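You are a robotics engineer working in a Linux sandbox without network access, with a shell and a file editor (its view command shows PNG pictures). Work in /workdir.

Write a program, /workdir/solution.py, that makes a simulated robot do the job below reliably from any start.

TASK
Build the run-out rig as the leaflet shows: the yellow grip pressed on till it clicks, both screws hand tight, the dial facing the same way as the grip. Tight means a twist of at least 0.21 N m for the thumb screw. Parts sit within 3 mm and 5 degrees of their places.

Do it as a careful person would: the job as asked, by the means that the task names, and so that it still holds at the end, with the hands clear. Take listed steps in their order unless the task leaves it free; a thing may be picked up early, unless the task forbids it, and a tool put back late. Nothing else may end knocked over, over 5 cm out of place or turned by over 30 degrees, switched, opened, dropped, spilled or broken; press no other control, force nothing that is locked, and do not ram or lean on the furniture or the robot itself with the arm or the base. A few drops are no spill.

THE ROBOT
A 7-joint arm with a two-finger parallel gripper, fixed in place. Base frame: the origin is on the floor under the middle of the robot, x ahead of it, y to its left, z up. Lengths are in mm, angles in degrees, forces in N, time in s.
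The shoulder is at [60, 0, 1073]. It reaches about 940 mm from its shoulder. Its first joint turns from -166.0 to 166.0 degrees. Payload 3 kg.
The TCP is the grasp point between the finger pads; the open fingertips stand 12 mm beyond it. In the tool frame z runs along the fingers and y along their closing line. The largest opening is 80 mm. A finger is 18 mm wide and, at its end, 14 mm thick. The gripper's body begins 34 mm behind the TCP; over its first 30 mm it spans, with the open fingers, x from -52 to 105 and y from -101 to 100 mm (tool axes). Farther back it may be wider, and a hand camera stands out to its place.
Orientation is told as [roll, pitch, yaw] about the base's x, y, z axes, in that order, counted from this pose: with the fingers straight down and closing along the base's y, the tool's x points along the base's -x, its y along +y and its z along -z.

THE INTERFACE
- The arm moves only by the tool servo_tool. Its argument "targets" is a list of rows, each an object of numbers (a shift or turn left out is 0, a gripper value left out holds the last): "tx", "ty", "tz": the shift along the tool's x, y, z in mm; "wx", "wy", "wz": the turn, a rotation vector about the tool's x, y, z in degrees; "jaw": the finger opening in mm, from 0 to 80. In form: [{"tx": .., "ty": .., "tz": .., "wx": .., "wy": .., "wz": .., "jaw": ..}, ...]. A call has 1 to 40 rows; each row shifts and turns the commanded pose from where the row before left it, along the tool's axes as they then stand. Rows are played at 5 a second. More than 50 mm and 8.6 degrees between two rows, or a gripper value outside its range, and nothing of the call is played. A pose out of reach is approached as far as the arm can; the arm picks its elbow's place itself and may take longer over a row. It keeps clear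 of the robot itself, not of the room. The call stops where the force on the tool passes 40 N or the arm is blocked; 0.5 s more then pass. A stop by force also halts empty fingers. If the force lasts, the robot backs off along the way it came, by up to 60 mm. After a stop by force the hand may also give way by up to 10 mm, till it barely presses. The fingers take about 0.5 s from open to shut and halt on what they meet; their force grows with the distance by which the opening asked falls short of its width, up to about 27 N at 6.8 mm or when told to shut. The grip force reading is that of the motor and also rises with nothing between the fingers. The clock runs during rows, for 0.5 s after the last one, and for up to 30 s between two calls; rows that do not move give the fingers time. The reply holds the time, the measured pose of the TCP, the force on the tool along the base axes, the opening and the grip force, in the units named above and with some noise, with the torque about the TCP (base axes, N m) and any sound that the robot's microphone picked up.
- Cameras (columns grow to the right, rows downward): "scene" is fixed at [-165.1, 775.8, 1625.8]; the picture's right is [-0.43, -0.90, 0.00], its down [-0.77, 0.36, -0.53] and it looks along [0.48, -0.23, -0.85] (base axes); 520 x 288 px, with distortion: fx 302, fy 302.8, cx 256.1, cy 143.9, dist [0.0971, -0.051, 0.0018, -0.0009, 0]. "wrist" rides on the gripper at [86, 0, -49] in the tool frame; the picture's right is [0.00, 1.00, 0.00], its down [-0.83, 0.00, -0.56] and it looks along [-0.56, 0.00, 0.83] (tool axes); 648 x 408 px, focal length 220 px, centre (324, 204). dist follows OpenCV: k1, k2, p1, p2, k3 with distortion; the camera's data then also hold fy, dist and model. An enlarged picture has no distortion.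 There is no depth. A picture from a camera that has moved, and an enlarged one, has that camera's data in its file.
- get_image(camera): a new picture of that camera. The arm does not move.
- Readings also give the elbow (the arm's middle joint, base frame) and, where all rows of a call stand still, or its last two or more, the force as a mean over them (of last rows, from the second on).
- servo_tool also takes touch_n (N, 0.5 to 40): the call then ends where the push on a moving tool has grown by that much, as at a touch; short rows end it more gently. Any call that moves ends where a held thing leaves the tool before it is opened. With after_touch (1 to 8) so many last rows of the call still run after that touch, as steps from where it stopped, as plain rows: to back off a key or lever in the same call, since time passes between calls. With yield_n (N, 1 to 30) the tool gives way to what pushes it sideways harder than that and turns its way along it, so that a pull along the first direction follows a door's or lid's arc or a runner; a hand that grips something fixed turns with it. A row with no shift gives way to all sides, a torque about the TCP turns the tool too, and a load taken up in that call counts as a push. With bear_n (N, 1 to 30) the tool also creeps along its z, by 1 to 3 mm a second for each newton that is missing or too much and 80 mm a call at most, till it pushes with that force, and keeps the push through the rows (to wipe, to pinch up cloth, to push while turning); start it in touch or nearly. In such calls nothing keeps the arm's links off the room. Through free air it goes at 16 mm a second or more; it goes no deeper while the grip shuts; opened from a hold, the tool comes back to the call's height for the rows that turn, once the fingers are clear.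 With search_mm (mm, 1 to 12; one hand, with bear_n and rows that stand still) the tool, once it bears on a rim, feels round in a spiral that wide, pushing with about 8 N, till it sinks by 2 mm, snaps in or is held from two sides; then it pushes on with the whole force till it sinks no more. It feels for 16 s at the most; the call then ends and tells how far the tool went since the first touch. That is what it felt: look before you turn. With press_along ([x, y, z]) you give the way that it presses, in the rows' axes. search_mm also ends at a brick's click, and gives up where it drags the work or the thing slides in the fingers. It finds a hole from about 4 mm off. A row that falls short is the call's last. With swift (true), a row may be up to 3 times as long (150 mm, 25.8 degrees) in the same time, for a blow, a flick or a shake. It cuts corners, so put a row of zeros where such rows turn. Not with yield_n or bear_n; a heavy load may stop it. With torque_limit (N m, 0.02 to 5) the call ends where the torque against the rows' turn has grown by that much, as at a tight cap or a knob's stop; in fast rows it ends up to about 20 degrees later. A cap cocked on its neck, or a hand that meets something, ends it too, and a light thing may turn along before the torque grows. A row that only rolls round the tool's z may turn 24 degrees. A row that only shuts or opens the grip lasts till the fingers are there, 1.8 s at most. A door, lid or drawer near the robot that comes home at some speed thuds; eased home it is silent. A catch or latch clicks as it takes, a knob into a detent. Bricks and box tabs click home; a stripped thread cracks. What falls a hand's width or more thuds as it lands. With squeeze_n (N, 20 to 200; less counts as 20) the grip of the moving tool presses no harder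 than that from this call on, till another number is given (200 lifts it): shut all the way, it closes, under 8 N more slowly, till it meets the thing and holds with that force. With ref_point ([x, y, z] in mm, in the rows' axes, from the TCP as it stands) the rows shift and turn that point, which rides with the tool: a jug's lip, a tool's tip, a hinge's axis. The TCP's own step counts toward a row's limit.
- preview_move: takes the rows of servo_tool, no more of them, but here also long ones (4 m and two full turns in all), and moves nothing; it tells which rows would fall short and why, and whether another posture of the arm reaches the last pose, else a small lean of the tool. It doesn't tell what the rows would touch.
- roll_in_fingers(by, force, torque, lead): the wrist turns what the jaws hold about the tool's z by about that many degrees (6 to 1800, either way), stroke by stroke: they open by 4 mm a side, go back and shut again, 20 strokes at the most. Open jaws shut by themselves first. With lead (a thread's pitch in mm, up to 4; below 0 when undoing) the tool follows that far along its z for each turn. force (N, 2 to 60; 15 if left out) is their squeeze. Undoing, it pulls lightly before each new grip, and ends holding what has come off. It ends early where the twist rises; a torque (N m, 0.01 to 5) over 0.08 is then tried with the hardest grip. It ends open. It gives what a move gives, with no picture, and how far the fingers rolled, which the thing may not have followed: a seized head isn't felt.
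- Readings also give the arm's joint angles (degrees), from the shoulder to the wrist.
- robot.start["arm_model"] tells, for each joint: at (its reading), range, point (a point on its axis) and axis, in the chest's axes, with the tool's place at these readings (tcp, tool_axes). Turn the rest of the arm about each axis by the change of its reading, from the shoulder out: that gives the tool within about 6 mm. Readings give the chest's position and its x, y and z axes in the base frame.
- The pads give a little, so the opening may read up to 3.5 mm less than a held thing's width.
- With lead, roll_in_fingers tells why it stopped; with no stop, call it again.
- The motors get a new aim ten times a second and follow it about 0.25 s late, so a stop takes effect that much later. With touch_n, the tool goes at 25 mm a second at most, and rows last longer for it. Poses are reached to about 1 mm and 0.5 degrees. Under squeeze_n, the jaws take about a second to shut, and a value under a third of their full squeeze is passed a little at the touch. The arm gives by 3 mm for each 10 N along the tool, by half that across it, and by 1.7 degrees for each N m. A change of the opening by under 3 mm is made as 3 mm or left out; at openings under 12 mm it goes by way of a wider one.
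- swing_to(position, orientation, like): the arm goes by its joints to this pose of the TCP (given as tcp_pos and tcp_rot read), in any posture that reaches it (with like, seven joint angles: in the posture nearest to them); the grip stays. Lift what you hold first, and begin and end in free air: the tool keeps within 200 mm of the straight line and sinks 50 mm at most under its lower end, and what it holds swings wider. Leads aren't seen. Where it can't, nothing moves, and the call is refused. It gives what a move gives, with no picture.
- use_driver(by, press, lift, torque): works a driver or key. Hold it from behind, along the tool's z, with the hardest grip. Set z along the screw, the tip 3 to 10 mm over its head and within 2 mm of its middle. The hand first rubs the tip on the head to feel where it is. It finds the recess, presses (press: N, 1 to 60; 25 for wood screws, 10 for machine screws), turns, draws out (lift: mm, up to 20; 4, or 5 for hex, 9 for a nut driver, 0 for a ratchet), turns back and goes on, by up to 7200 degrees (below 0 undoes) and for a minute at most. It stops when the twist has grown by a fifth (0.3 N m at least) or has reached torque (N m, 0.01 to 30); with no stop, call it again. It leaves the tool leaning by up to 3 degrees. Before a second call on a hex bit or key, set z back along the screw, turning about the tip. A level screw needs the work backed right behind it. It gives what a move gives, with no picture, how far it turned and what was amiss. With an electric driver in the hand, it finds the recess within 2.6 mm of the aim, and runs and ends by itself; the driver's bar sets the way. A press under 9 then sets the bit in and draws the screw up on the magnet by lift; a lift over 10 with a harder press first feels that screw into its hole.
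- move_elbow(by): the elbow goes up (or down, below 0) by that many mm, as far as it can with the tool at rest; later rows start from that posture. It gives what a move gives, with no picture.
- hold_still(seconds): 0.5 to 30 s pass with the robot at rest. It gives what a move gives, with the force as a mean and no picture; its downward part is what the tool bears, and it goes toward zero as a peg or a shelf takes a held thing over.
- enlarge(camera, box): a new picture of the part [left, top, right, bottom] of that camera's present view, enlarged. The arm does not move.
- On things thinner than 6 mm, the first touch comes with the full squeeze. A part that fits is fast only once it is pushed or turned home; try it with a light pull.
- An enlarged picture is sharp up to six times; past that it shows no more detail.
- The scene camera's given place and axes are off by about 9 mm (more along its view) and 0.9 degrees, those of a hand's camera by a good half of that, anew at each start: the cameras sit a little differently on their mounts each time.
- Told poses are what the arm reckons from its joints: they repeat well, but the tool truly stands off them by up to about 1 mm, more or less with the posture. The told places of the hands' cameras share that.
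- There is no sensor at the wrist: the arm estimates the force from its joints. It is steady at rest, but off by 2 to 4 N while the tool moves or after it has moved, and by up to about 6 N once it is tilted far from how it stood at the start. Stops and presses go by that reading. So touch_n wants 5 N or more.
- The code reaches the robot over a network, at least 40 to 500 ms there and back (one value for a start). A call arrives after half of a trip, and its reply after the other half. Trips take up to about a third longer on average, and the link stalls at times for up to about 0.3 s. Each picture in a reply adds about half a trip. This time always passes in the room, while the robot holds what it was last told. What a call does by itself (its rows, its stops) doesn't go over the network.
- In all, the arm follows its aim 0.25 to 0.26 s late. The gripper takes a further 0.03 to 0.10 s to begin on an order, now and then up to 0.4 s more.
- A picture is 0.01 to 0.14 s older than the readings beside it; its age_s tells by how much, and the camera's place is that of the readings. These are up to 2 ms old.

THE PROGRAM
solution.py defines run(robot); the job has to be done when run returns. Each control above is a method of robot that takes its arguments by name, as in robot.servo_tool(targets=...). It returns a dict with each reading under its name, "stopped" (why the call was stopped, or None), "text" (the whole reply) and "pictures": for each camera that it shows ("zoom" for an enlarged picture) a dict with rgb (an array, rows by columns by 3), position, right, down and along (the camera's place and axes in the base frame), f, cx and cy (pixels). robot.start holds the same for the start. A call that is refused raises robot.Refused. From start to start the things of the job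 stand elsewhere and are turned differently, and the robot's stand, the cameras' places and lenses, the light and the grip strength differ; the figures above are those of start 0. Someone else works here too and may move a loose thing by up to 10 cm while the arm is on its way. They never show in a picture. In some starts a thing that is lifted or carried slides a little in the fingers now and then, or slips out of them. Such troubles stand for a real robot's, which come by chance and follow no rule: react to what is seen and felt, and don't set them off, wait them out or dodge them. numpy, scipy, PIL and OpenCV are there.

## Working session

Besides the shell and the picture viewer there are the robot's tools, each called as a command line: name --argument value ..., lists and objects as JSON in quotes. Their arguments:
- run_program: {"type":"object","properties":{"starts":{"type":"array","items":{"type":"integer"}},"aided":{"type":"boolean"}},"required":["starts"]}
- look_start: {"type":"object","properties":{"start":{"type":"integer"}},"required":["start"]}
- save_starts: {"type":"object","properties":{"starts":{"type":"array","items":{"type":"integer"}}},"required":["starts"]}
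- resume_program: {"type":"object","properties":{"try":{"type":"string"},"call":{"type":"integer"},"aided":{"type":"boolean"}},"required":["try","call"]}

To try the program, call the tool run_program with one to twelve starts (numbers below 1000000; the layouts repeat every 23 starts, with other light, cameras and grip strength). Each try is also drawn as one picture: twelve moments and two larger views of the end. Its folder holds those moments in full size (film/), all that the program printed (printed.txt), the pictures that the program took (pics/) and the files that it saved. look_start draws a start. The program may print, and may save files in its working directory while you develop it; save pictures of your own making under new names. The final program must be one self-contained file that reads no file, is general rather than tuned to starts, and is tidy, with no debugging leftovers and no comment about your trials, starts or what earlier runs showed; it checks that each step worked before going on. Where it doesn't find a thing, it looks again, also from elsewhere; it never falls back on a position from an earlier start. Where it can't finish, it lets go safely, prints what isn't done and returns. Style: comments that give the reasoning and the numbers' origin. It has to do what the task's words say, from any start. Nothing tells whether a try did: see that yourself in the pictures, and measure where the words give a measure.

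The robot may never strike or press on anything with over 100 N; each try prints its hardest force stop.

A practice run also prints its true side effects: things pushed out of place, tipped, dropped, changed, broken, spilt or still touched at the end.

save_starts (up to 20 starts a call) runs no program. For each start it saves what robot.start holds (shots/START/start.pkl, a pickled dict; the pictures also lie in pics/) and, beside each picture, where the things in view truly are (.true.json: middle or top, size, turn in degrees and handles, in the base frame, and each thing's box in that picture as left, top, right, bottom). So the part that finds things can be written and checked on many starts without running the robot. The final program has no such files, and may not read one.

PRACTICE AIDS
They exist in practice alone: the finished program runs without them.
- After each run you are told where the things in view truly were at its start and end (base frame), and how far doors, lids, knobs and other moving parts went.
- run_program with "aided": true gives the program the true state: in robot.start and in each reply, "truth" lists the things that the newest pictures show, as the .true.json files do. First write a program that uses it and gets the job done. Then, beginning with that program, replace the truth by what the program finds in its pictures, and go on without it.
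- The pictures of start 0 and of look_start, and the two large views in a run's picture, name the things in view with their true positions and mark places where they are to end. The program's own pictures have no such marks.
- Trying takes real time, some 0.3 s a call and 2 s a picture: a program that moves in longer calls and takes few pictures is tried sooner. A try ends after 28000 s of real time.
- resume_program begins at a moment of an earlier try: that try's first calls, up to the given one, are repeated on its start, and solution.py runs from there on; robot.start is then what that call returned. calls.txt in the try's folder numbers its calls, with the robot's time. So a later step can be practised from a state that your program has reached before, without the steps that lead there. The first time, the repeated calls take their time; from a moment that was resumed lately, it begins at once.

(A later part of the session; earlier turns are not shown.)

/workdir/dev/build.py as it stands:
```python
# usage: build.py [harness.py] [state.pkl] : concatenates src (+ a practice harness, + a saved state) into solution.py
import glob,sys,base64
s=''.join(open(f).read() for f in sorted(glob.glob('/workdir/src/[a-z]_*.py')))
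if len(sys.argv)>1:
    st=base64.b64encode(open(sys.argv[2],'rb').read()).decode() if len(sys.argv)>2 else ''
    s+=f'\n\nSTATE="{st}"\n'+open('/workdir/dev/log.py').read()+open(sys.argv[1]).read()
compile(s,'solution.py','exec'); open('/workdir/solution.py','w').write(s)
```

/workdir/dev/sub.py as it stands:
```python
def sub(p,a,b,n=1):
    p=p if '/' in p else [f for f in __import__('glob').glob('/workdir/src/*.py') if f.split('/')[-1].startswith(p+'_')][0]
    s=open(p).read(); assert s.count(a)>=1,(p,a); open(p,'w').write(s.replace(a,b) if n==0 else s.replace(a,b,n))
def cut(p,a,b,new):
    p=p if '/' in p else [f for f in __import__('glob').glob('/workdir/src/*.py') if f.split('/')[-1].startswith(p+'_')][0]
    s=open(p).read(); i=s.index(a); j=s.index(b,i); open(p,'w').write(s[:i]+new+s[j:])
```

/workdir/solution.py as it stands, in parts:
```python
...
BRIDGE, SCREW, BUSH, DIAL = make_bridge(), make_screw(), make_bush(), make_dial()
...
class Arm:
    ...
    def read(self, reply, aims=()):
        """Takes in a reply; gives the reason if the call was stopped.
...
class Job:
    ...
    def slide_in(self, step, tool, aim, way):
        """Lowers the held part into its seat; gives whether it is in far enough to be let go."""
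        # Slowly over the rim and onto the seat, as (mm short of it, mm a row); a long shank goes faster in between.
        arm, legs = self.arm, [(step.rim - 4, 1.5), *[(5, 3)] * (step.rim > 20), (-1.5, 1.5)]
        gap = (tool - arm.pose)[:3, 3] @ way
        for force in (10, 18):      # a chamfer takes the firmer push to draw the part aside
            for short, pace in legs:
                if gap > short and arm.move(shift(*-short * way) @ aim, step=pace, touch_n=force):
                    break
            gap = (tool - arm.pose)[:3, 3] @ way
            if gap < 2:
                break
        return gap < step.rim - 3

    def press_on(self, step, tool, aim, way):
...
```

```bash
cd /workdir && python3 - <<'E'
exec(open('dev/sub.py').read())
sub('j',"        return gap < step.rim - 3\n","        # With one end still on top of a pillar, the bridge's middle is only half as high as that.\n        return gap < (step.rim / 2 - 1 if step.kind is BRIDGE else step.rim - 3)\n")
E
python3 dev/build.py; diff solution.py /tmp/final_v3.py; python3 -m py_compile solution.py && md5sum solution.py; cp solution.py /tmp/final_v4.py; rm -rf /tmp/src_v4; cp -r src /tmp/src_v4; n=$(grep -n "def fit_in" solution.py | cut -d: -f1); sed -n "${n},$((n+45))p" solution.py; grep -n "rim" solution.py | head -30
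```

```text
2037,2038c2037
<         # With one end still on top of a pillar, the bridge's middle is only half as high as that.
<         return gap < (step.rim / 2 - 1 if step.kind is BRIDGE else step.rim - 3)
---
>         return gap < step.rim - 3
203b564c4e342ba0ea214bf1457113ac  solution.py
    def fit_in(self, step, plan, seat):
        """Carries the held part to its seat and puts it in; gives the seat's pose as it appears there."""
        arm, load, relief = self.arm, self.arm.load, self.look.relief()
        way = self.base.pose[:3, 1] if step.kind is GRIP else -Z
        planned, marks = plan.goal @ inv(load.pose), self.marks(step)
        arm.travel(shift(*(18 * Z - marks[0] * way)) @ planned, relief)
        views = [self.measure_load()]
        if load.kind.sockets and right_way_round(load.kind, arm.pose @ load.pose, views) is False:
            load.pose = load.kind.turned_over(load.pose)
            raise Setback(f"the {step.name} is held the wrong way round")
        goal = self.measure_rig() @ seat
        pecks = PECKS[:2 if step.kind is BAR else None]     # a vee is hard to miss
        for k, peck in enumerate(pecks):
            sides = np.array([np.cross(arm.pose[:3, 1], way), arm.pose[:3, 1]])
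            tool = self.tool_for(shift(*peck @ sides) @ goal)
            (cost,), _ = arm.linkage.cost(relief, tool[None], np.array([arm.width]))
            if np.isinf(cost) and not near(tool, planned, 6, 4):
                raise Setback(f"the {load.kind.name} has shifted too far in the fingers")
            aim = arm.home_in(tool, way, marks, load.pose[:3, 3])
            idle = arm.force
            if (self.press_on if step.kind is GRIP else self.slide_in)(step, tool, aim, way):
                self.let_go(plan.goal, plan.release)
                return goal
            felt = sides @ (arm.force - idle)
            if k == 0 and np.linalg.norm(felt) > 3:     # a chamfer pushes the part towards its seat
                pecks.insert(1, 1.2 * unit(felt))
            arm.move(shift(*-marks[0] * way) @ aim, step=5)
            self.measure_load()
        raise Setback(f"the {step.name} does not go in")

    def next_carry(self, step):
        """The thing to carry next for a step, and the plan; it may be a neighbour that is in the way.

        The plan is None if no grasp reaches the part.
        """
        kind, seat = step.kind, self.base.pose @ step.seat
        seats, run_up = [(seat, 0)], -self.marks(step)[0] * self.base.pose[:3, 1] if kind is GRIP else None
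        if kind is DIAL:    # it may go in facing any way, at the price of being turned afterwards
            seats += [(seat @ turn(Z, a), 1.5) for a in range(20, 360, 20)]
        parts = sorted((t for t in self.scene.loose() if t.kind is kind), key=lambda t: t.distance(seat[:3, 3]))
        # One that was dropped may be lying in the seat.
        if not parts or any(t.pose is None and t.last is not None for t in self.scene.all(kind)):
            raise Setback(f"a {kind.name} is not found")
        for part in parts:
            riders = self.scene.riders(part)
            plan = self.planner.transfer(riders[0], []) if riders else self.planner.transfer(part, seats, run_up)
117:        self.faces = np.zeros((0, 3))       # for a hole's rim, the normal of the face that it is in
141:        """The rim of a hole, which doesn't show in a face that is seen nearly edge-on."""
180:    def rod(self, radius, z0, z1, at=np.eye(4), rims=(0, 0), gap=1.5):
181:        """A cylinder; rims gives each end's chamfer, or None where no edge shows."""
183:        lo, hi = (0 if c is None else c for c in rims)
186:        for chamfer, z, inward in ((rims[0], z0, 1), (rims[1], z1, -1)):
216:            rim = np.vstack([np.linspace(a, b, n, endpoint=False) for a, b, n in zip(low, np.roll(low, -1, 0), counts)])
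218:            out += [rim + s * rise for s in np.linspace(0, 1, int(np.ceil(np.linalg.norm(rise) / gap)) + 1)]
219:            for s in np.arange(0, 1, gap / np.linalg.norm(rim - middle, axis=1).min()):
220:                out += [middle + s * (rim - middle) + end for end in (0, rise)]
348:        kind.rod(3, PLATE, 29, shift(side * x, y), rims=(0, 1.3))
392:    kind = Kind("test bar", "steel", 0).rod(6, 0, 134, rims=(0.8, 0.5)).rod(4, 134, 148, rims=(None, 1.2))
399:    kind = Kind("grip", "yellow", 0).rod(15.2, 0, 18, rims=(1.2, 1.2)).hole(4.5, 0, gap=0.5)
406:    kind = Kind("pillar", "blue", 0).rod(9, 0, 52, rims=(1, 0.5)).rod(6, 52, 59, rims=(0, 1)).ring(3.8, 59)
420:    kind = Kind("thumb screw", "steel", 0).rod(2.9, 0, 69, rims=(1.2, 0)).ring(2.9, 15).rod(9.45, 69, 77)
421:    kind.rod(13.9, 77, 90, rims=(0, 1.5))
427:    kind = Kind("bush", "brass", 0).rod(7, 0, 11, rims=(0.8, 0)).rod(11, 11, 23, rims=(0.8, 0.8))
435:    kind = Kind("dial", "white", 360).rod(2, 0, 14, rims=(0.8, None)).rod(4, 14, 37, rims=(0.8, 0))
436:    kind.rod(7.5, 37, 46, rims=(0, None)).rod(4, 96, 106, rims=(None, 0.5))
437:    kind.rod(28, 4.5, 9.5, body, rims=(0, None)).ring(25.3, 10, body).rod(26.7, -10, 4.5, body, rims=(0, None))
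718:                offsets = offsets + normals @ thing.pose[:3, 3] + 0.3     # half a cell, so that no rim is missed
861:        rim = cv2.convexHull((corners[:, None, :2] + ways).reshape(-1, 2).astype(np.float32))[:, 0]
862:        rim = np.vstack([rim, rim[:1]])
863:        run = np.r_[0, np.cumsum(np.linalg.norm(np.diff(rim, axis=0), axis=1))]
865:        halo = np.c_[np.interp(marks, run, rim[:, 0]), np.interp(marks, run, rim[:, 1]), np.full(40, TABLE)]
1781:# Where to try again if a part comes down on a rim, in mm across and along the closing line.
1790:    depth is how far short of the seat the part may first touch something, rim how far short of
1794:    def __init__(self, name, kind, seat, rim, depth=None):
1795:        self.name, self.kind, self.seat, self.rim, self.depth = name, kind, seat, rim, depth or rim
2027:        # Slowly over the rim and onto the seat, as (mm short of it, mm a row); a long shank goes faster in between.
```

run_program --starts '[67,68,91,93,95,96,97,99,101,110]' --aided false

```text
start 67: the program ran to its end; ended at 1482 s after 678 calls; force stops 0; side effects: none; picture: runs/048_start67/film.png
truly, at the start (base frame, mm): rig base middle [491.0, 450.0, 754.0], turned -15.0 degrees; vee block middle [225.0, 728.0, 756.0], turned 139.0 degrees; vee block middle [278.0, 448.0, 756.0], turned -9.0 degrees; end stop middle [433.0, 720.0, 759.0], turned 175.0 degrees; test bar middle [330.0, 726.0, 818.0], turned -45.0 degrees; bridge pillar middle [319.0, 564.0, 769.0], turned -69.0 degrees; bridge pillar middle [216.0, 438.0, 769.0], turned 120.0 degrees; gauge bridge middle [677.0, 101.0, 746.0], turned 64.0 degrees; brass bush middle [582.0, 575.0, 751.0], turned -37.0 degrees; dial gauge middle [620.0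, 438.0, 750.0], turned 58.0 degrees; turning grip middle [562.0, 653.0, 749.0], turned -62.0 degrees; thumb screw middle [539.0, 171.0, 749.0], turned -30.0 degrees; thumb screw middle [640.0, 535.0, 749.0], turned 79.0 degrees; pillar block middle [383.0, 673.0, 755.0], turned -45.0 degrees
truly, at the end (base frame, mm): rig base middle [491.0, 450.0, 754.0], turned -15.0 degrees; vee block middle [480.0, 411.0, 776.0], turned -15.0 degrees; vee block middle [499.0, 480.0, 776.0], turned -15.0 degrees; end stop middle [507.0, 509.0, 779.0], turned 165.0 degrees; test bar middle [485.0, 430.0, 786.0], turned 165.0 degrees; bridge pillar middle [542.0, 431.0, 783.0], turned -114.0 degrees; bridge pillar middle [436.0, 459.0, 783.0], turned 111.0 degrees; gauge bridge middle [489.0, 445.0, 812.0], turned 165.0 degrees; brass bush middle [489.0, 445.0, 818.0], turned -26.0 degrees; dial gauge middle [489.0, 445.0, 846.0], turned -15.0 degrees; turning grip middle [467.0, 363.0, 786.0], turned 165.0 degrees; thumb screw middle [543.0, 431.0, 793.0], turned 106.0 degrees; thumb screw middle [436.0, 460.0, 793.0], turned -4.0 degrees; dial block middle [744.0, 298.0, 761.0], turned -45.0 degrees
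Setback in fitting the end stop: the end stop has slipped out of the fingers.
Setback in fitting the end stop: the end stop has slipped out of the fingers.
Setback in fitting the end stop: the end stop has slipped out of the fingers.
Setback in fitting the second screw: the thumb screw has slipped out of the fingers.
The rig is built.

start 68: the program ran to its end; ended at 1126 s after 450 calls; force stops 0; side effects: none; picture: runs/048_start68/film.png
truly, at the start (base frame, mm): rig base middle [372.0, 493.0, 754.0], turned -114.0 degrees; vee block middle [130.0, 625.0, 756.0], turned -47.0 degrees; vee block middle [292.0, 610.0, 756.0], turned -100.0 degrees; end stop middle [247.0, 688.0, 759.0], turned -4.0 degrees; test bar middle [328.0, 853.0, 818.0], turned -58.0 degrees; bridge pillar middle [207.0, 630.0, 769.0], turned -33.0 degrees; bridge pillar middle [469.0, 628.0, 769.0], turned -159.0 degrees; gauge bridge middle [506.0, 652.0, 746.0], turned 119.0 degrees; brass bush middle [180.0, 799.0, 751.0], turned 3.0 degrees; dial gauge middle [736.0, 496.0, 750.0], turned 54.0 degrees; turning grip middle [35.0, 723.0, 749.0], turned -42.0 degrees; thumb screw middle [480.0, 349.0, 749.0], turned -41.0 degrees; thumb screw middle [561.0, 246.0, 749.0], turned -92.0 degrees
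truly, at the end (base frame, mm): rig base middle [371.0, 493.0, 754.0], turned -114.0 degrees; vee block middle [334.0, 510.0, 776.0], turned -114.0 degrees; vee block middle [400.0, 480.0, 776.0], turned -114.0 degrees; end stop middle [427.0, 468.0, 779.0], turned -114.0 degrees; test bar middle [352.0, 501.0, 786.0], turned 66.0 degrees; bridge pillar middle [389.0, 545.0, 783.0], turned 6.0 degrees; bridge pillar middle [344.0, 445.0, 783.0], turned 102.0 degrees; gauge bridge middle [367.0, 495.0, 812.0], turned -114.0 degrees; dial gauge middle [368.0, 495.0, 846.0], turned -115.0 degrees; turning grip middle [289.0, 530.0, 786.0], turned 66.0 degrees; thumb screw middle [344.0, 445.0, 793.0], turned 91.0 degrees; thumb screw middle [390.0, 545.0, 793.0], turned 136.0 degrees; pillar block middle [368.0, 789.0, 755.0], turned -58.0 degrees; dial block middle [634.0, 449.0, 761.0], turned -66.0 degrees
The rig is built.

start 91: the program ran to its end; ended at 1099 s after 498 calls; force stops 0; side effects: none; picture: runs/048_start91/film.png
truly, at the start (base frame, mm): rig base middle [372.0, 493.0, 754.0], turned -114.0 degrees; vee block middle [130.0, 625.0, 756.0], turned -47.0 degrees; vee block middle [292.0, 610.0, 756.0], turned -100.0 degrees; end stop middle [247.0, 688.0, 759.0], turned -4.0 degrees; test bar middle [328.0, 853.0, 818.0], turned -58.0 degrees; bridge pillar middle [207.0, 630.0, 769.0], turned -33.0 degrees; bridge pillar middle [469.0, 628.0, 769.0], turned -159.0 degrees; gauge bridge middle [506.0, 652.0, 746.0], turned 119.0 degrees; brass bush middle [179.0, 799.0, 751.0], turned 3.0 degrees; dial gauge middle [735.0, 496.0, 750.0], turned 54.0 degrees; turning grip middle [35.0, 723.0, 749.0], turned -42.0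 degrees; thumb screw middle [480.0, 349.0, 749.0], turned -41.0 degrees; thumb screw middle [560.0, 246.0, 749.0], turned -92.0 degrees
truly, at the end (base frame, mm): rig base middle [371.0, 493.0, 754.0], turned -115.0 degrees; vee block middle [333.0, 510.0, 776.0], turned -114.0 degrees; vee block middle [399.0, 480.0, 776.0], turned -114.0 degrees; end stop middle [426.0, 467.0, 779.0], turned -114.0 degrees; test bar middle [351.0, 502.0, 786.0], turned 66.0 degrees; bridge pillar middle [389.0, 544.0, 783.0], turned 24.0 degrees; bridge pillar middle [343.0, 445.0, 783.0], turned 102.0 degrees; gauge bridge middle [366.0, 495.0, 812.0], turned -114.0 degrees; brass bush middle [366.0, 495.0, 818.0], turned -123.0 degrees; dial gauge middle [367.0, 495.0, 846.0], turned -115.0 degrees; turning grip middle [288.0, 530.0, 786.0], turned 66.0 degrees; thumb screw middle [343.0, 445.0, 793.0], turned 92.0 degrees; thumb screw middle [389.0, 545.0, 793.0], turned 137.0 degrees; pillar block middle [368.0, 789.0, 755.0], turned -58.0 degrees; dial block middle [633.0, 449.0, 761.0], turned -66.0 degrees
Setback in fitting the bush: the bush has slipped out of the fingers.
The rig is built.

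start 93: the program ran to its end; ended at 1046 s after 500 calls; force stops 0; side effects: none; picture: runs/048_start93/film.png
truly, at the start (base frame, mm): rig base middle [486.0, 433.0, 754.0], turned 132.0 degrees; vee block middle [296.0, 386.0, 756.0], turned -30.0 degrees; vee block middle [223.0, 690.0, 756.0], turned 1.0 degrees; end stop middle [191.0, 441.0, 759.0], turned -95.0 degrees; test bar middle [187.0, 603.0, 818.0], turned -39.0 degrees; bridge pillar middle [349.0, 390.0, 769.0], turned -145.0 degrees; bridge pillar middle [541.0, 541.0, 769.0], turned 148.0 degrees; gauge bridge middle [450.0, 199.0, 746.0], turned -7.0 degrees; brass bush middle [304.0, 595.0, 751.0], turned 2.0 degrees; dial gauge middle [571.0, 278.0, 750.0], turned 68.0 degrees; turning grip middle [385.0, 637.0, 749.0], turned 20.0 degrees; thumb screw middle [378.0, 346.0, 749.0], turned -118.0 degrees; thumb screw middle [786.0, 290.0, 749.0], turned 81.0 degrees; dial block middle [673.0, 299.0, 761.0], turned -45.0 degrees
truly, at the end (base frame, mm): rig base middle [486.0, 433.0, 754.0], turned 132.0 degrees; vee block middle [463.0, 412.0, 776.0], turned 132.0 degrees; vee block middle [517.0, 460.0, 776.0], turned -48.0 degrees; end stop middle [441.0, 392.0, 779.0], turned -48.0 degrees; test bar middle [502.0, 447.0, 786.0], turned -84.0 degrees; bridge pillar middle [526.0, 396.0, 783.0], turned -126.0 degrees; bridge pillar middle [453.0, 477.0, 783.0], turned -53.0 degrees; gauge bridge middle [489.0, 436.0, 812.0], turned -48.0 degrees; brass bush middle [489.0, 436.0, 818.0], turned -31.0 degrees; dial gauge middle [489.0, 435.0, 846.0], turned 132.0 degrees; turning grip middle [553.0, 493.0, 786.0], turned -48.0 degrees; thumb screw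 middle [527.0, 396.0, 793.0], turned 154.0 degrees; thumb screw middle [453.0, 477.0, 793.0], turned 99.0 degrees; leaflet middle [621.0, 730.0, 873.0], turned -53.0 degrees; dial block middle [673.0, 299.0, 761.0], turned -45.0 degrees
The rig is built.

start 95: the program ran to its end; ended at 1031 s after 440 calls; force stops 0; side effects: none; picture: runs/048_start95/film.png
truly, at the start (base frame, mm): rig base middle [474.0, 87.0, 754.0], turned 1.0 degrees; vee block middle [386.0, -58.0, 756.0], turned -37.0 degrees; vee block middle [323.0, 303.0, 756.0], turned 165.0 degrees; end stop middle [649.0, 323.0, 759.0], turned -169.0 degrees; test bar middle [566.0, 369.0, 818.0], turned -102.0 degrees; bridge pillar middle [404.0, 462.0, 769.0], turned -79.0 degrees; bridge pillar middle [464.0, 351.0, 769.0], turned 158.0 degrees; gauge bridge middle [390.0, -117.0, 746.0], turned -6.0 degrees; brass bush middle [419.0, 380.0, 751.0], turned -49.0 degrees; dial gauge middle [663.0, -232.0, 750.0], turned 69.0 degrees; turning grip middle [348.0, 96.0, 749.0], turned -168.0 degrees; thumb screw middle [606.0, 32.0, 749.0], turned 159.0 degrees; thumb screw middle [625.0, -279.0, 749.0], turned -127.0 degrees; pillar block middle [551.0, 295.0, 755.0], turned -102.0 degrees; leaflet middle [800.0, 97.0, 873.0], turned -95.0 degrees
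truly, at the end (base frame, mm): rig base middle [474.0, 87.0, 754.0], turned 1.0 degrees; vee block middle [473.0, 118.0, 776.0], turned 1.0 degrees; vee block middle [474.0, 46.0, 776.0], turned -179.0 degrees; end stop middle [473.0, 148.0, 779.0], turned -179.0 degrees; test bar middle [474.0, 65.0, 786.0], turned -179.0 degrees; bridge pillar middle [419.0, 81.0, 783.0], turned -120.0 degrees; bridge pillar middle [529.0, 84.0, 783.0], turned 33.0 degrees; gauge bridge middle [474.0, 82.0, 812.0], turned 1.0 degrees; brass bush middle [474.0, 82.0, 818.0], turned -141.0 degrees; dial gauge middle [474.0, 82.0, 846.0], turned 1.0 degrees; turning grip middle [475.0, -4.0, 786.0], turned -179.0 degrees; thumb screw middle [529.0, 83.0, 793.0], turned 159.0 degrees; thumb screw middle [419.0, 81.0, 793.0], turned 114.0 degrees; dial block middle [537.0, -215.0, 761.0], turned -90.0 degrees; leaflet middle [800.0, 97.0, 873.0], turned -95.0 degrees
The rig is built.

start 96: the program ran to its end; ended at 77 s after 80 calls; force stops 0; side effects: none; picture: runs/048_start96/film.png
truly, at the start (base frame, mm): rig base middle [215.0, 526.0, 754.0], turned -146.0 degrees; vee block middle [359.0, 341.0, 756.0], turned -20.0 degrees; vee block middle [-149.0, 719.0, 756.0], turned -21.0 degrees; end stop middle [32.0, 599.0, 759.0], turned -123.0 degrees; test bar middle [47.0, 797.0, 818.0], turned -45.0 degrees; bridge pillar middle [216.0, 718.0, 769.0], turned -18.0 degrees; bridge pillar middle [18.0, 658.0, 769.0], turned 91.0 degrees; gauge bridge middle [69.0, 480.0, 746.0], turned 141.0 degrees; brass bush middle [348.0, 607.0, 751.0], turned -155.0 degrees; dial gauge middle [609.0, 405.0, 750.0], turned -54.0 degrees; turning grip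 middle [176.0, 770.0, 749.0], turned 58.0 degrees; thumb screw middle [230.0, 268.0, 749.0], turned -45.0 degrees; thumb screw middle [433.0, 469.0, 749.0], turned 15.0 degrees
truly, at the end (base frame, mm): rig base middle [215.0, 526.0, 754.0], turned -146.0 degrees; vee block middle [359.0, 341.0, 756.0], turned -20.0 degrees; vee block middle [-149.0, 719.0, 756.0], turned -21.0 degrees; end stop middle [32.0, 599.0, 759.0], turned -123.0 degrees; test bar middle [47.0, 797.0, 818.0], turned -45.0 degrees; bridge pillar middle [216.0, 718.0, 769.0], turned -18.0 degrees; bridge pillar middle [18.0, 658.0, 769.0], turned 91.0 degrees; gauge bridge middle [69.0, 480.0, 746.0], turned 141.0 degrees; brass bush middle [348.0, 607.0, 751.0], turned -155.0 degrees; dial gauge middle [609.0, 405.0, 750.0], turned -54.0 degrees; turning grip middle [176.0, 770.0, 749.0], turned 58.0 degrees; thumb screw middle [230.0, 268.0, 749.0], turned -45.0 degrees; thumb screw middle [433.0, 469.0, 749.0], turned 15.0 degrees
Setback in finding the parts: the arm falls short of its goal.
Setback in finding the parts: the arm falls short of its goal.
Setback in finding the parts: the arm falls short of its goal.
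Setback in finding the parts: the arm falls short of its goal.
Setback in finding the parts: the arm falls short of its goal.
Setback in finding the parts: the arm falls short of its goal.
Setback in finding the parts: the arm falls short of its goal.
Setback in finding the parts: the arm falls short of its goal.
Not done: finding the parts, fitting the rear vee block, fitting the front vee block, fitting the end stop, fitting the test bar, fitting the grip, checking the end stop, laying the bar at its stop, fitting the first pillar, fitting the second pillar, fitting the bridge, fitting the first screw, fitting the second screw, tightening the first screw, tightening the second screw, fitting the bush, fitting the dial, turning the dial to the front, making sure that the bar is still at its stop.

start 97: the program ran to its end; ended at 1052 s after 485 calls; force stops 0; side effects: none; picture: runs/048_start97/film.png
truly, at the start (base frame, mm): rig base middle [500.0, 183.0, 754.0], turned 178.0 degrees; vee block middle [510.0, 384.0, 756.0], turned 168.0 degrees; vee block middle [572.0, 341.0, 756.0], turned 80.0 degrees; end stop middle [741.0, 254.0, 759.0], turned 128.0 degrees; test bar middle [722.0, 491.0, 818.0], turned -108.0 degrees; bridge pillar middle [592.0, 468.0, 769.0], turned -16.0 degrees; bridge pillar middle [489.0, 532.0, 769.0], turned -44.0 degrees; gauge bridge middle [450.0, -157.0, 746.0], turned -75.0 degrees; brass bush middle [372.0, 460.0, 751.0], turned 28.0 degrees; dial gauge middle [676.0, 148.0, 750.0], turned -66.0 degrees; turning grip middle [668.0, 233.0, 749.0], turned 168.0 degrees; thumb screw middle [473.0, 13.0, 749.0], turned 28.0 degrees; thumb screw middle [580.0, -278.0, 749.0], turned -97.0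 degrees; dial block middle [637.0, -115.0, 761.0], turned -90.0 degrees
truly, at the end (base frame, mm): rig base middle [500.0, 183.0, 754.0], turned 177.0 degrees; vee block middle [501.0, 224.0, 776.0], turned 178.0 degrees; vee block middle [498.0, 152.0, 776.0], turned 178.0 degrees; end stop middle [497.0, 122.0, 779.0], turned 178.0 degrees; test bar middle [501.0, 205.0, 786.0], turned 178.0 degrees; bridge pillar middle [445.0, 190.0, 783.0], turned -34.0 degrees; bridge pillar middle [555.0, 186.0, 783.0], turned -89.0 degrees; gauge bridge middle [500.0, 188.0, 812.0], turned -2.0 degrees; brass bush middle [500.0, 188.0, 818.0], turned 79.0 degrees; dial gauge middle [500.0, 188.0, 846.0], turned 178.0 degrees; turning grip middle [504.0, 274.0, 786.0], turned 178.0 degrees; thumb screw middle [445.0, 191.0, 793.0], turned 46.0 degrees; thumb screw middle [555.0, 186.0, 793.0], turned 129.0 degrees; pillar block middle [699.0, 419.0, 755.0], turned -108.0 degrees; leaflet middle [902.0, 148.0, 873.0], turned -83.0 degrees; dial block middle [637.0, -114.0, 761.0], turned -90.0 degrees
Setback in fitting the bush: the bush has slipped out of the fingers.
The rig is built.

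start 99: the program ran to its end; ended at 1001 s after 449 calls; force stops 0; side effects: none; picture: runs/048_start99/film.png
truly, at the start (base frame, mm): rig base middle [389.0, 421.0, 754.0], turned -70.0 degrees; vee block middle [294.0, 521.0, 756.0], turned -26.0 degrees; vee block middle [69.0, 641.0, 756.0], turned -85.0 degrees; end stop middle [351.0, 607.0, 759.0], turned 38.0 degrees; test bar middle [206.0, 750.0, 818.0], turned -35.0 degrees; bridge pillar middle [384.0, 752.0, 769.0], turned 179.0 degrees; bridge pillar middle [69.0, 778.0, 769.0], turned 173.0 degrees; gauge bridge middle [518.0, 279.0, 746.0], turned -20.0 degrees; brass bush middle [502.0, 536.0, 751.0], turned 22.0 degrees; dial gauge middle [707.0, 471.0, 750.0], turned 48.0 degrees; turning grip middle [205.0, 843.0, 749.0], turned 149.0 degrees; thumb screw middle [623.0, 339.0, 749.0], turned -45.0 degrees; thumb screw middle [429.0, 640.0, 749.0], turned 29.0 degrees
truly, at the end (base frame, mm): rig base middle [388.0, 421.0, 754.0], turned -69.0 degrees; vee block middle [417.0, 431.0, 776.0], turned 110.0 degrees; vee block middle [350.0, 406.0, 776.0], turned 110.0 degrees; end stop middle [445.0, 442.0, 779.0], turned -70.0 degrees; test bar middle [368.0, 413.0, 786.0], turned 110.0 degrees; bridge pillar middle [402.0, 368.0, 783.0], turned -14.0 degrees; bridge pillar middle [364.0, 470.0, 783.0], turned -68.0 degrees; gauge bridge middle [383.0, 419.0, 812.0], turned 111.0 degrees; brass bush middle [384.0, 419.0, 818.0], turned 13.0 degrees; dial gauge middle [384.0, 419.0, 846.0], turned -69.0 degrees; turning grip middle [303.0, 389.0, 786.0], turned -70.0 degrees; thumb screw middle [402.0, 368.0, 793.0], turned 166.0 degrees; thumb screw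 middle [364.0, 471.0, 793.0], turned 137.0 degrees; dial block middle [638.0, 404.0, 761.0], turned -45.0 degrees
The rig is built.

start 101: the program ran to its end; ended at 1215 s after 545 calls; force stops 0; side effects: none; picture: runs/048_start101/film.png
truly, at the start (base frame, mm): rig base middle [444.0, 554.0, 754.0], turned 31.0 degrees; vee block middle [78.0, 685.0, 756.0], turned -25.0 degrees; vee block middle [140.0, 522.0, 756.0], turned 80.0 degrees; end stop middle [191.0, 560.0, 759.0], turned 155.0 degrees; test bar middle [192.0, 735.0, 818.0], turned -28.0 degrees; bridge pillar middle [265.0, 432.0, 769.0], turned -80.0 degrees; bridge pillar middle [322.0, 475.0, 749.0], turned -161.0 degrees; gauge bridge middle [357.0, 377.0, 746.0], turned 120.0 degrees; brass bush middle [411.0, 711.0, 751.0], turned 179.0 degrees; dial gauge middle [505.0, 301.0, 750.0], turned -126.0 degrees; turning grip middle [-48.0, 683.0, 749.0], turned -6.0 degrees; thumb screw middle [453.0, 198.0, 749.0], turned 85.0 degrees; thumb screw middle [695.0, 375.0, 749.0], turned -56.0 degrees
truly, at the end (base frame, mm): rig base middle [443.0, 554.0, 754.0], turned 31.0 degrees; vee block middle [465.0, 519.0, 776.0], turned -149.0 degrees; vee block middle [428.0, 581.0, 776.0], turned 31.0 degrees; test bar middle [455.0, 536.0, 786.0], turned -149.0 degrees; bridge pillar middle [399.0, 521.0, 783.0], turned 142.0 degrees; bridge pillar middle [493.0, 578.0, 783.0], turned -87.0 degrees; gauge bridge middle [446.0, 549.0, 812.0], turned -149.0 degrees; brass bush middle [446.0, 549.0, 818.0], turned -173.0 degrees; dial gauge middle [446.0, 549.0, 846.0], turned 31.0 degrees; turning grip middle [490.0, 477.0, 786.0], turned 31.0 degrees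; thumb screw middle [399.0, 521.0, 793.0], turned 129.0 degrees; thumb screw middle [493.0, 578.0, 793.0], turned 95.0 degrees; dial block middle [602.0, 369.0, 761.0], turned -45.0 degrees
Setback in fitting the first pillar: the pillar has shifted in the fingers.
Setback in fitting the dial: the dial has slipped out of the fingers.
The rig is built.

start 110: the program ran to its end; ended at 1260 s after 519 calls; force stops 1, the hardest at 40 N; side effects: none; picture: runs/048_start110/film.png
truly, at the start (base frame, mm): rig base middle [257.0, 450.0, 754.0], turned 136.0 degrees; vee block middle [497.0, 582.0, 756.0], turned -46.0 degrees; vee block middle [117.0, 705.0, 756.0], turned -38.0 degrees; end stop middle [118.0, 619.0, 759.0], turned 114.0 degrees; test bar middle [169.0, 838.0, 818.0], turned -51.0 degrees; bridge pillar middle [203.0, 633.0, 769.0], turned -139.0 degrees; bridge pillar middle [281.0, 607.0, 769.0], turned -180.0 degrees; gauge bridge middle [397.0, 270.0, 746.0], turned -22.0 degrees; brass bush middle [-11.0, 738.0, 751.0], turned 88.0 degrees; dial gauge middle [789.0, 256.0, 750.0], turned 5.0 degrees; turning grip middle [477.0, 491.0, 749.0], turned -156.0 degrees; thumb screw middle [453.0, 636.0, 749.0], turned 41.0 degrees; thumb screw middle [699.0, 406.0, 749.0], turned 17.0 degrees; dial block middle [617.0, 348.0, 761.0], turned -48.0 degrees
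truly, at the end (base frame, mm): rig base middle [256.0, 450.0, 754.0], turned 136.0 degrees; vee block middle [285.0, 479.0, 776.0], turned 136.0 degrees; vee block middle [235.0, 427.0, 776.0], turned -44.0 degrees; end stop middle [214.0, 406.0, 779.0], turned 136.0 degrees; test bar middle [272.0, 465.0, 786.0], turned -44.0 degrees; bridge pillar middle [221.0, 491.0, 783.0], turned 149.0 degrees; gauge bridge middle [260.0, 453.0, 812.0], turned -44.0 degrees; dial gauge middle [259.0, 453.0, 846.0], turned 136.0 degrees; turning grip middle [320.0, 515.0, 786.0], turned -44.0 degrees; thumb screw middle [220.0, 491.0, 793.0], turned -164.0 degrees; thumb screw middle [299.0, 415.0, 793.0], turned -168.0 degrees; pillar block middle [217.0, 779.0, 755.0], turned -51.0 degrees; dial block middle [617.0, 348.0, 761.0], turned -48.0 degrees; leaflet middle [620.0, 738.0, 873.0], turned -43.0 degrees
Setback in fitting the bush: the bush has slipped out of the fingers.
The rig is built.
```

```bash
cd /workdir && cat /tmp/chk.py | head -60; ls runs/048_start96; cat runs/048_start96/calls.txt | cut -c1-260 | tail -50
```

```text
import numpy as np
# base x,y,yaw ; vee,vee,stop,bar,pil,pil,bridge,bush,dial,grip,screw,screw ; yaws vee,vee,stop,bridge,dial
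R={152:((573,415,44),[(601,385,776),(552,437,776),(530,459,779),(588,400,786),(616,449,783),(537,373,783),(576,411,812),(576,411,818),(576,411,846),(636,350,786),(537,373,793),(616,449,793)],(44,44,44,-136,44)),
94:((406,513,131),[(382,492,776),(437,540,776),(360,472,779),(421,526,786),(446,475,783),(373,558,783),(410,516,812),(410,516,818),(410,515,846),(473,572,786),(446,475,793),(373,557,793)],(-49,-49,131,131,131)),
98:((395,460,-135),[(417,438,776),(367,489,776),(438,416,779),(381,474,786),(353,425,783),(431,502,783),(392,463,812),(392,463,818),(392,463,846),(332,524,786),(431,502,793),(353,424,793)],(-135,-136,45,-135,-136)),
47:((486,433,132),[(463,412,776),(517,460,776),(441,392,779),(502,447,786),(527,395,783),(453,477,783),(490,436,812),(490,437,818),(490,437,846),(553,493,786),(453,477,793),(527,396,793)],(132,-48,-48,-48,132)),
34:((352,370,130),[(329,350,776),(383,396,776),(305,331,779),(369,384,786),(391,332,783),(320,415,783),(356,373,812),(356,373,818),(356,373,846),(421,429,786),(320,415,793),(391,332,793)],(-50,130,130,-50,131)),
36:((428,250,0),[(429,209,776),(429,281,776),(428,311,779),(429,229,786),(484,245,783),(373,245,783),(429,245,812),(429,245,818),(429,245,846),(429,159,786),(483,245,793),(373,245,793)],(-180,-180,0,180,0)),
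40:((586,21,-62),[(613,36,776),(550,2,776),(640,51,779),(568,12,786),(608,-30,783),(555,67,783),(582,19,812),(582,19,818),(582,19,846),(507,-21,786),(555,67,793),(608,-29,793)],(-62,-62,118,-61,-61)),
41:((257,450,136),[(285,479,776),(235,427,776),(214,406,779),(271,465,786),(300,415,783),(220,491,783),(260,453,812),None,(260,453,846),(319,515,786),(221,491,793),(300,415,793)],(136,136,136,-44,137))}
vee=[(0,31,776),(0,-41,776)]; pil=[(55,-5,783),(-55,-5,783)]; scr=[(55,-5,793),(-55,-5,793)]
seats=[vee,vee,[(0,61,779)],[(0,-21,786)],pil,pil,[(0,-5,812)],[(0,-5,818)],[(0,-5,846)],[(0,-90,786)],scr,scr]
def check(R):
  for s,((x,y,a),P,Y) in R.items():
    c,n=np.cos(np.radians(a)),np.sin(np.radians(a)); e=[]
    for p,S in zip(P,seats):
        if p is None: continue
        d=np.array([p[0]-x,p[1]-y]); q=np.array([c*d[0]+n*d[1],-n*d[0]+c*d[1],p[2]]); e.append(min(np.linalg.norm(q-t) for t in S))
    print(s,'worst mm %.1f'%max(e),'worst turn',max(abs((v-a+90)%180-90) for v in Y[:4]),'dial',(Y[4]-a+180)%360-180)
if __name__=='__main__': check(R)
calls.txt
film
film.png
pics
printed.txt
solution.py
7 13.0 s servo_tool
8 15.1 s servo_tool
9 15.7 s enlarge
10 17.8 s servo_tool
11 18.4 s enlarge
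12 19.8 s servo_tool
13 21.1 s servo_tool
14 22.2 s servo_tool
15 24.2 s servo_tool
16 24.8 s enlarge
17 26.9 s servo_tool
18 27.5 s enlarge
19 28.9 s servo_tool
20 30.2 s servo_tool
21 31.3 s servo_tool
22 33.3 s servo_tool
23 33.9 s enlarge
24 35.9 s servo_tool
25 36.5 s enlarge
26 37.9 s servo_tool
27 39.2 s servo_tool
28 40.3 s servo_tool
29 42.4 s servo_tool
30 43.0 s enlarge
31 45.0 s servo_tool
32 45.6 s enlarge
33 47.0 s servo_tool
34 48.4 s servo_tool
35 49.6 s servo_tool
36 51.6 s servo_tool
37 52.2 s enlarge
38 54.2 s servo_tool
39 54.9 s enlarge
40 56.3 s servo_tool
41 57.7 s servo_tool
42 58.7 s servo_tool
43 60.7 s servo_tool
44 61.4 s enlarge
45 63.3 s servo_tool
46 64.0 s enlarge
47 65.4 s servo_tool
48 66.8 s servo_tool
49 67.8 s servo_tool
50 69.8 s servo_tool
51 70.5 s enlarge
52 72.4 s servo_tool
53 73.0 s enlarge
54 74.4 s servo_tool
55 75.8 s servo_tool
56 77.0 s servo_tool
```

View /workdir/runs/048_start96/film.png

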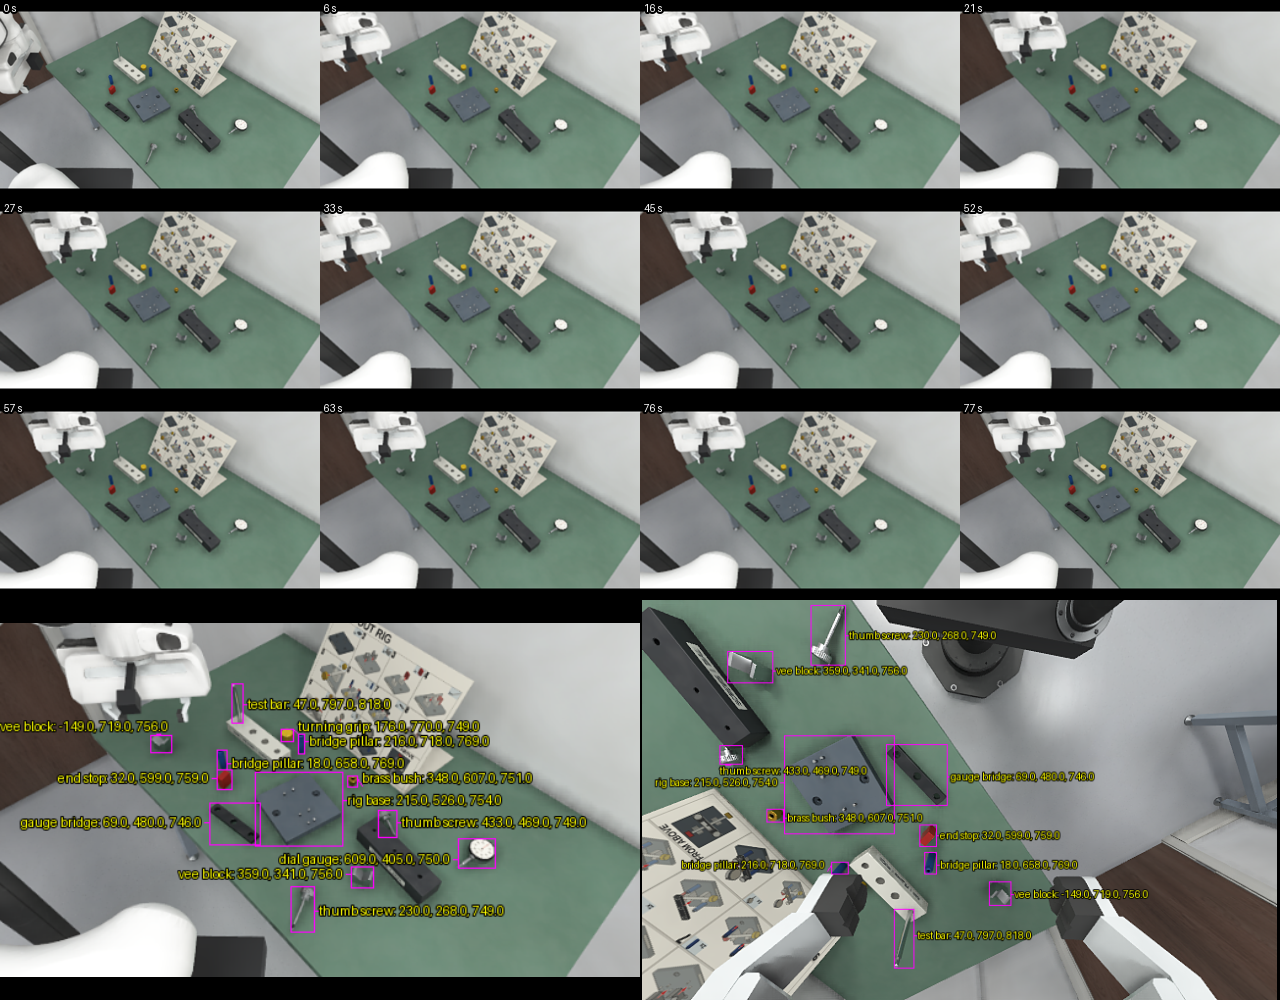

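```bash
cd /workdir && cat src/h_arm.py; grep -n "finding the parts" -B3 -A30 src/j_job.py | head -150
```

```text
# ---------------------------------------------------------------- moving and looking

class Setback(Exception):
    """A step went wrong in a way that a fresh look and another attempt may mend."""


class Load:
    """A thing in the fingers: its pose in the tool frame and the opening that it was gripped at."""

    def __init__(self, thing, pose, width):
        self.thing, self.kind, self.pose, self.width = thing, thing.kind, pose, width


class Arm:
    """The robot's controls in terms of poses."""

    def __init__(self, robot):
        self.robot, self.linkage = robot, Linkage(robot.start)
        self.mount_fix, self.load = np.eye(4), None
        self.read(robot.start)

    def read(self, reply, aims=()):
        """Takes in a reply; gives the reason if the call was stopped.

        Rows count from the commanded pose, which the tool lags behind. It is the one of aims
        that is nearest to the tool, unless the tool has left them all.
        """
        self.reply, self.width = reply, reply["width"]
        self.joints, self.force = np.array(reply["joint angles"], float), np.array(reply["force"], float)
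        self.pose = shift(*reply["tcp_pos"])
        self.pose[:3, :3] = Rotation.from_euler("xyz", reply["tcp_rot"], degrees=True).as_matrix() @ TOOL_DOWN[:3, :3]
        self.aim = min(aims, key=lambda T: np.linalg.norm((T - self.pose)[:3, 3]), default=self.pose)
        if not near(self.aim, self.pose, 5 + 0.7 * np.linalg.norm(self.force), 2.5):
            self.aim = self.pose
        if self.load:
            thing = self.load.thing
            thing.last = carry(self.pose @ self.load.pose, thing.kind.middle)
            if self.width < 2:
                self.load = None
                raise Setback(f"the {thing.kind.name} has slipped out of the fingers")
        return reply["stopped"]

    def move(self, *poses, step=45.0, rest=0, **options):
        """Goes straight from pose to pose at step mm a row; gives the reason if it was stopped."""
        path = [self.aim]
        for pose in poses:
            first, d = path[-1], to_six(inv(path[-1]) @ pose)
            n = int(max(np.linalg.norm(d[:3]) / step, np.linalg.norm(d[3:]) / min(8, 1 + step / 3))) + 1
            path += [between(first, pose, (k + 1) / n) for k in range(n)]
        path += [path[-1]] * rest
        for k in range(0, len(path) - 1, 40):
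            legs = list(zip(path[k:k + 40], path[k + 1:k + 41]))
            rows = [dict(zip(("tx", "ty", "tz", "wx", "wy", "wz"), to_six(inv(a) @ b).tolist())) for a, b in legs]
            reply = self.robot.servo_tool(targets=rows, **options)
            if reply["stopped"]:
                return self.read(reply, [between(a, b, s) for a, b in legs for s in np.linspace(0, 1, 16)])
            self.read(reply, [legs[-1][1]])
        return None

    def home_in(self, goal, way, marks, tip=(0, 0, 0)):
        """Nears the goal along a direction, halting at each of the marks (mm short of it).

        The joints stick, so the tool lags by up to 2 mm. That changes little along a straight
        line, and is steered out at a tip in the tool frame. Gives the pose to aim for from here on.
        """
        aim, pushes = goal, []
        for mark in marks:
            stopped = self.move(shift(*-mark * way) @ aim, step=8, touch_n=10)
            pushes.append(-self.force @ way)
            if stopped or pushes[-1] > pushes[0] + 9:
                raise Setback("the hand has met something")
            aim = shift(*0.6 * (carry(goal, tip) - mark * way - carry(self.pose, tip))) @ aim
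        return aim

    def rise(self, height, step=12):
        return self.move(shift(z=height) @ self.aim, step=step)

    def jaws(self, width):
        self.read(self.robot.servo_tool(targets=[{"jaw": float(np.clip(width, 0, 80))}]), [self.aim])

    def polar(self, T, q7):
        """A pose as reach, bearing, height, lean (two numbers) and spin, unwound as the last joint is."""
        out = T[:3, 3] - self.linkage.shoulder
        local = turn(Z, -heading(out)) @ T
        lean = swing_onto(-Z, local[:3, 2])
        spin = heading((inv(lean @ TOOL_DOWN) @ local)[:3, 0])
        return np.r_[np.hypot(*out[:2]), heading(out), T[2, 3], rotvec(lean)[:2], q7 + (spin - q7 + 180) % 360 - 180]

    def unpolar(self, p):
        return (shift(*self.linkage.shoulder[:2]) @ turn(Z, p[1]) @ shift(p[0], 0, p[2]) @ turn((p[3], p[4], 0), 1.0)
                @ TOOL_DOWN @ turn(Z, p[5]))

    def route(self, goal, q7, relief):
        """A way to the goal: straight up, round the shoulder high enough over everything, straight down."""
        first, last = self.polar(self.aim, self.joints[6]), self.polar(goal, q7)
        span = np.abs(last - first) * (1, np.radians(max(first[0], last[0])), 1, 5.5, 5.5, 5.5)
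        s = np.linspace(0, 1, int(np.linalg.norm(span) / 40) + 3)[:, None]
        skin = [HAND_SKIN, *(carry(T, FINGER_SKIN) for T in finger_poses(np.eye(4), self.width))]
        skin = np.vstack(skin + ([carry(self.load.pose, self.load.kind.skin(6))] if self.load else []))
        routes, ends = [], np.zeros(2)
        if self.load:       # it is kept as low as the way allows, so that it can't fall far
            low = min(first[2], last[2])
            ends, first[2], last[2] = np.array([first[2], last[2]]) - low, low, low
        for inward in (0, 70, 140, 220, 300):
            track = first + s * (last - first)
            track[:, 0] -= np.minimum(inward * np.sin(np.pi * s[:, 0]) ** 0.7, np.maximum(track[:, 0] - 330, 0))
            poses = np.array([self.unpolar(p) for p in track])
            # The rows cut corners and a load may hang askew, hence 25 mm all round.
            need = np.maximum(25 - relief.room(poses, skin, 25), 0)
            need = np.maximum(need, 30 - self.linkage.arm_room(relief, self.linkage.inverse(poses)[0]))
            need[[0, -1]] = np.maximum(need[[0, -1]], ends)
            need = np.max([need, np.r_[need[1:], 0], np.r_[0, need[:-1]]], 0)
            need[[0, -1]] = np.minimum(need[[0, -1]], ends + 150)
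            poses[:, 2, 3] += np.minimum(np.maximum.accumulate(need), np.maximum.accumulate(need[::-1])[::-1])
            beyond = np.isinf(self.linkage.inverse(poses)[1]).sum()
            routes.append((300 * beyond + need.max() + 0.5 * inward, poses))
            if not beyond and need.max() < ends.max() + 60:
                break
        return min(routes, key=lambda r: r[0])[1]

    def travel(self, goal, relief, slack=8):
        """Goes through free air to within slack mm of a pose, in the posture that was planned for it."""
        (q,), _ = self.linkage.inverse(goal[None])
        for attempt in range(2):
            # A load goes at a careful 125 mm/s, for what is lost on the way flies on as fast as the hand.
            stopped = self.move(*self.route(goal, q[6], relief), goal, step=25 if self.load else 45)
            if not stopped:
                break
            if self.load or attempt:
                raise Setback(f"stopped on the way ({stopped})")
        # The arm picks its elbow's place itself and may wind up till it falls short. A swing by
        # the joints undoes that, but needs headroom.
        headroom = np.clip(TABLE + 330 - goal[2, 3], 0, 130)
        if not near(goal, self.pose, 8, 3) or np.abs(self.joints - q).max() > (80 if headroom else 30):
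            if headroom:
                self.rise(headroom, step=30)
            self.swing(shift(z=headroom) @ goal)
            if headroom:
                self.move(goal, step=30, touch_n=15)
        if not near(self.aim, self.pose, 2, 0.5):       # stops leave the commanded pose a little uncertain
            self.aim = self.pose
        if not near(goal, self.pose, slack, slack / 2):
            raise Setback("the arm falls short of its goal")

    def swing(self, goal):
        """Goes by the joints to a pose, if the robot finds a way."""
        angles = Rotation.from_matrix((goal @ TOOL_DOWN)[:3, :3]).as_euler("xyz", degrees=True)
        like = self.linkage.inverse(goal[None])[0][0]
        with suppress(self.robot.Refused):
            reply = self.robot.swing_to(position=goal[:3, 3].tolist(), orientation=angles.tolist(), like=like.tolist())
            self.read(reply, [goal])

    def picture(self, box):
        """An enlarged picture of a part of the wrist camera's view."""
        picture = self.robot.enlarge(camera="wrist", box=[int(round(b)) for b in box])["pictures"]["zoom"]
        fingers = [(FINGER, T) for T in finger_poses(self.pose, self.width)]
        view = View(picture, self.mount_fix, [(PALM, self.pose), *fingers])
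        # The camera's told place strays from the told tool's with the posture; its mount does not.
        view.told[:3, 3] = self.pose[:3, 3] + view.told[:3, :3] @ -inv(CAMERA)[:3, 3]
        view.pose = view.told @ self.mount_fix
        return view

    def close_up(self, points, margin=12.0):
        """The most enlarged picture that holds these points, with a margin in mm."""
        p = carry(inv(self.pose @ CAMERA @ self.mount_fix), points)
        depth = np.maximum(p[:, 2:], 30)
        low, high = (((p[:, :2] + side * margin) / depth * 220 + FRAME / 2) for side in (-1, 1))
        low, high = np.clip(low.min(0), 0, FRAME), np.clip(high.max(0), 0, FRAME)
        half = FRAME / 2 * np.clip(((high - low) / FRAME).max(), 1 / 5, 1)
        middle = np.clip((low + high) / 2, half, FRAME - half)
        return self.picture([*(middle - half), *(middle + half)])
526-
527-    def tasks(self):
528-        """What there is to do, in the leaflet's order, as (name, step or None, action)."""
529:        tasks = [("finding the parts", None, self.look.take_stock)]
530-        for step in STEPS:
531-            tasks.append((f"fitting the {step.name}", step, partial(self.install, step)))
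532-            if step.kind is GRIP:
533-                tasks += [("checking the end stop", None, partial(self.recheck, STEPS[2])),
534-                          ("laying the bar at its stop", None, self.settle_bar)]
535-            if step is STEPS[9]:
536-                tasks += [(f"tightening the {s.name}", None, partial(self.tighten, s)) for s in STEPS[8:10]]
537-        return tasks + [("turning the dial to the front", None, self.face_dial),
538-                        ("making sure that the bar is still at its stop", None, self.settle_bar)]
539-
540-    def build(self):
541-        """Works through the tasks, starting afresh after a setback; gives those that are left undone."""
542-        setbacks = Counter()
543-        while True:
544-            left = [task for task in self.tasks() if task[0] not in self.done and task[1] not in self.fitted]
545-            if not left or setbacks[left[0][0]] >= 8:
546-                return [name for name, _, _ in left]
547-            name, step, action = left[0]
548-            try:
549-                if self.upset:
550-                    self.recover(step, wide=setbacks[name] > 1)
551-                    self.upset = False
552-                    continue        # an earlier step may be due again
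553-                action()
554-                if step is None:
555-                    self.done.add(name)
556-            except Exception as setback:     # whatever went wrong, the hand is then cleared safely
557-                print(f"Setback in {name}: {setback}.")
558-                setbacks[name] += 1
559-                self.upset = True
```

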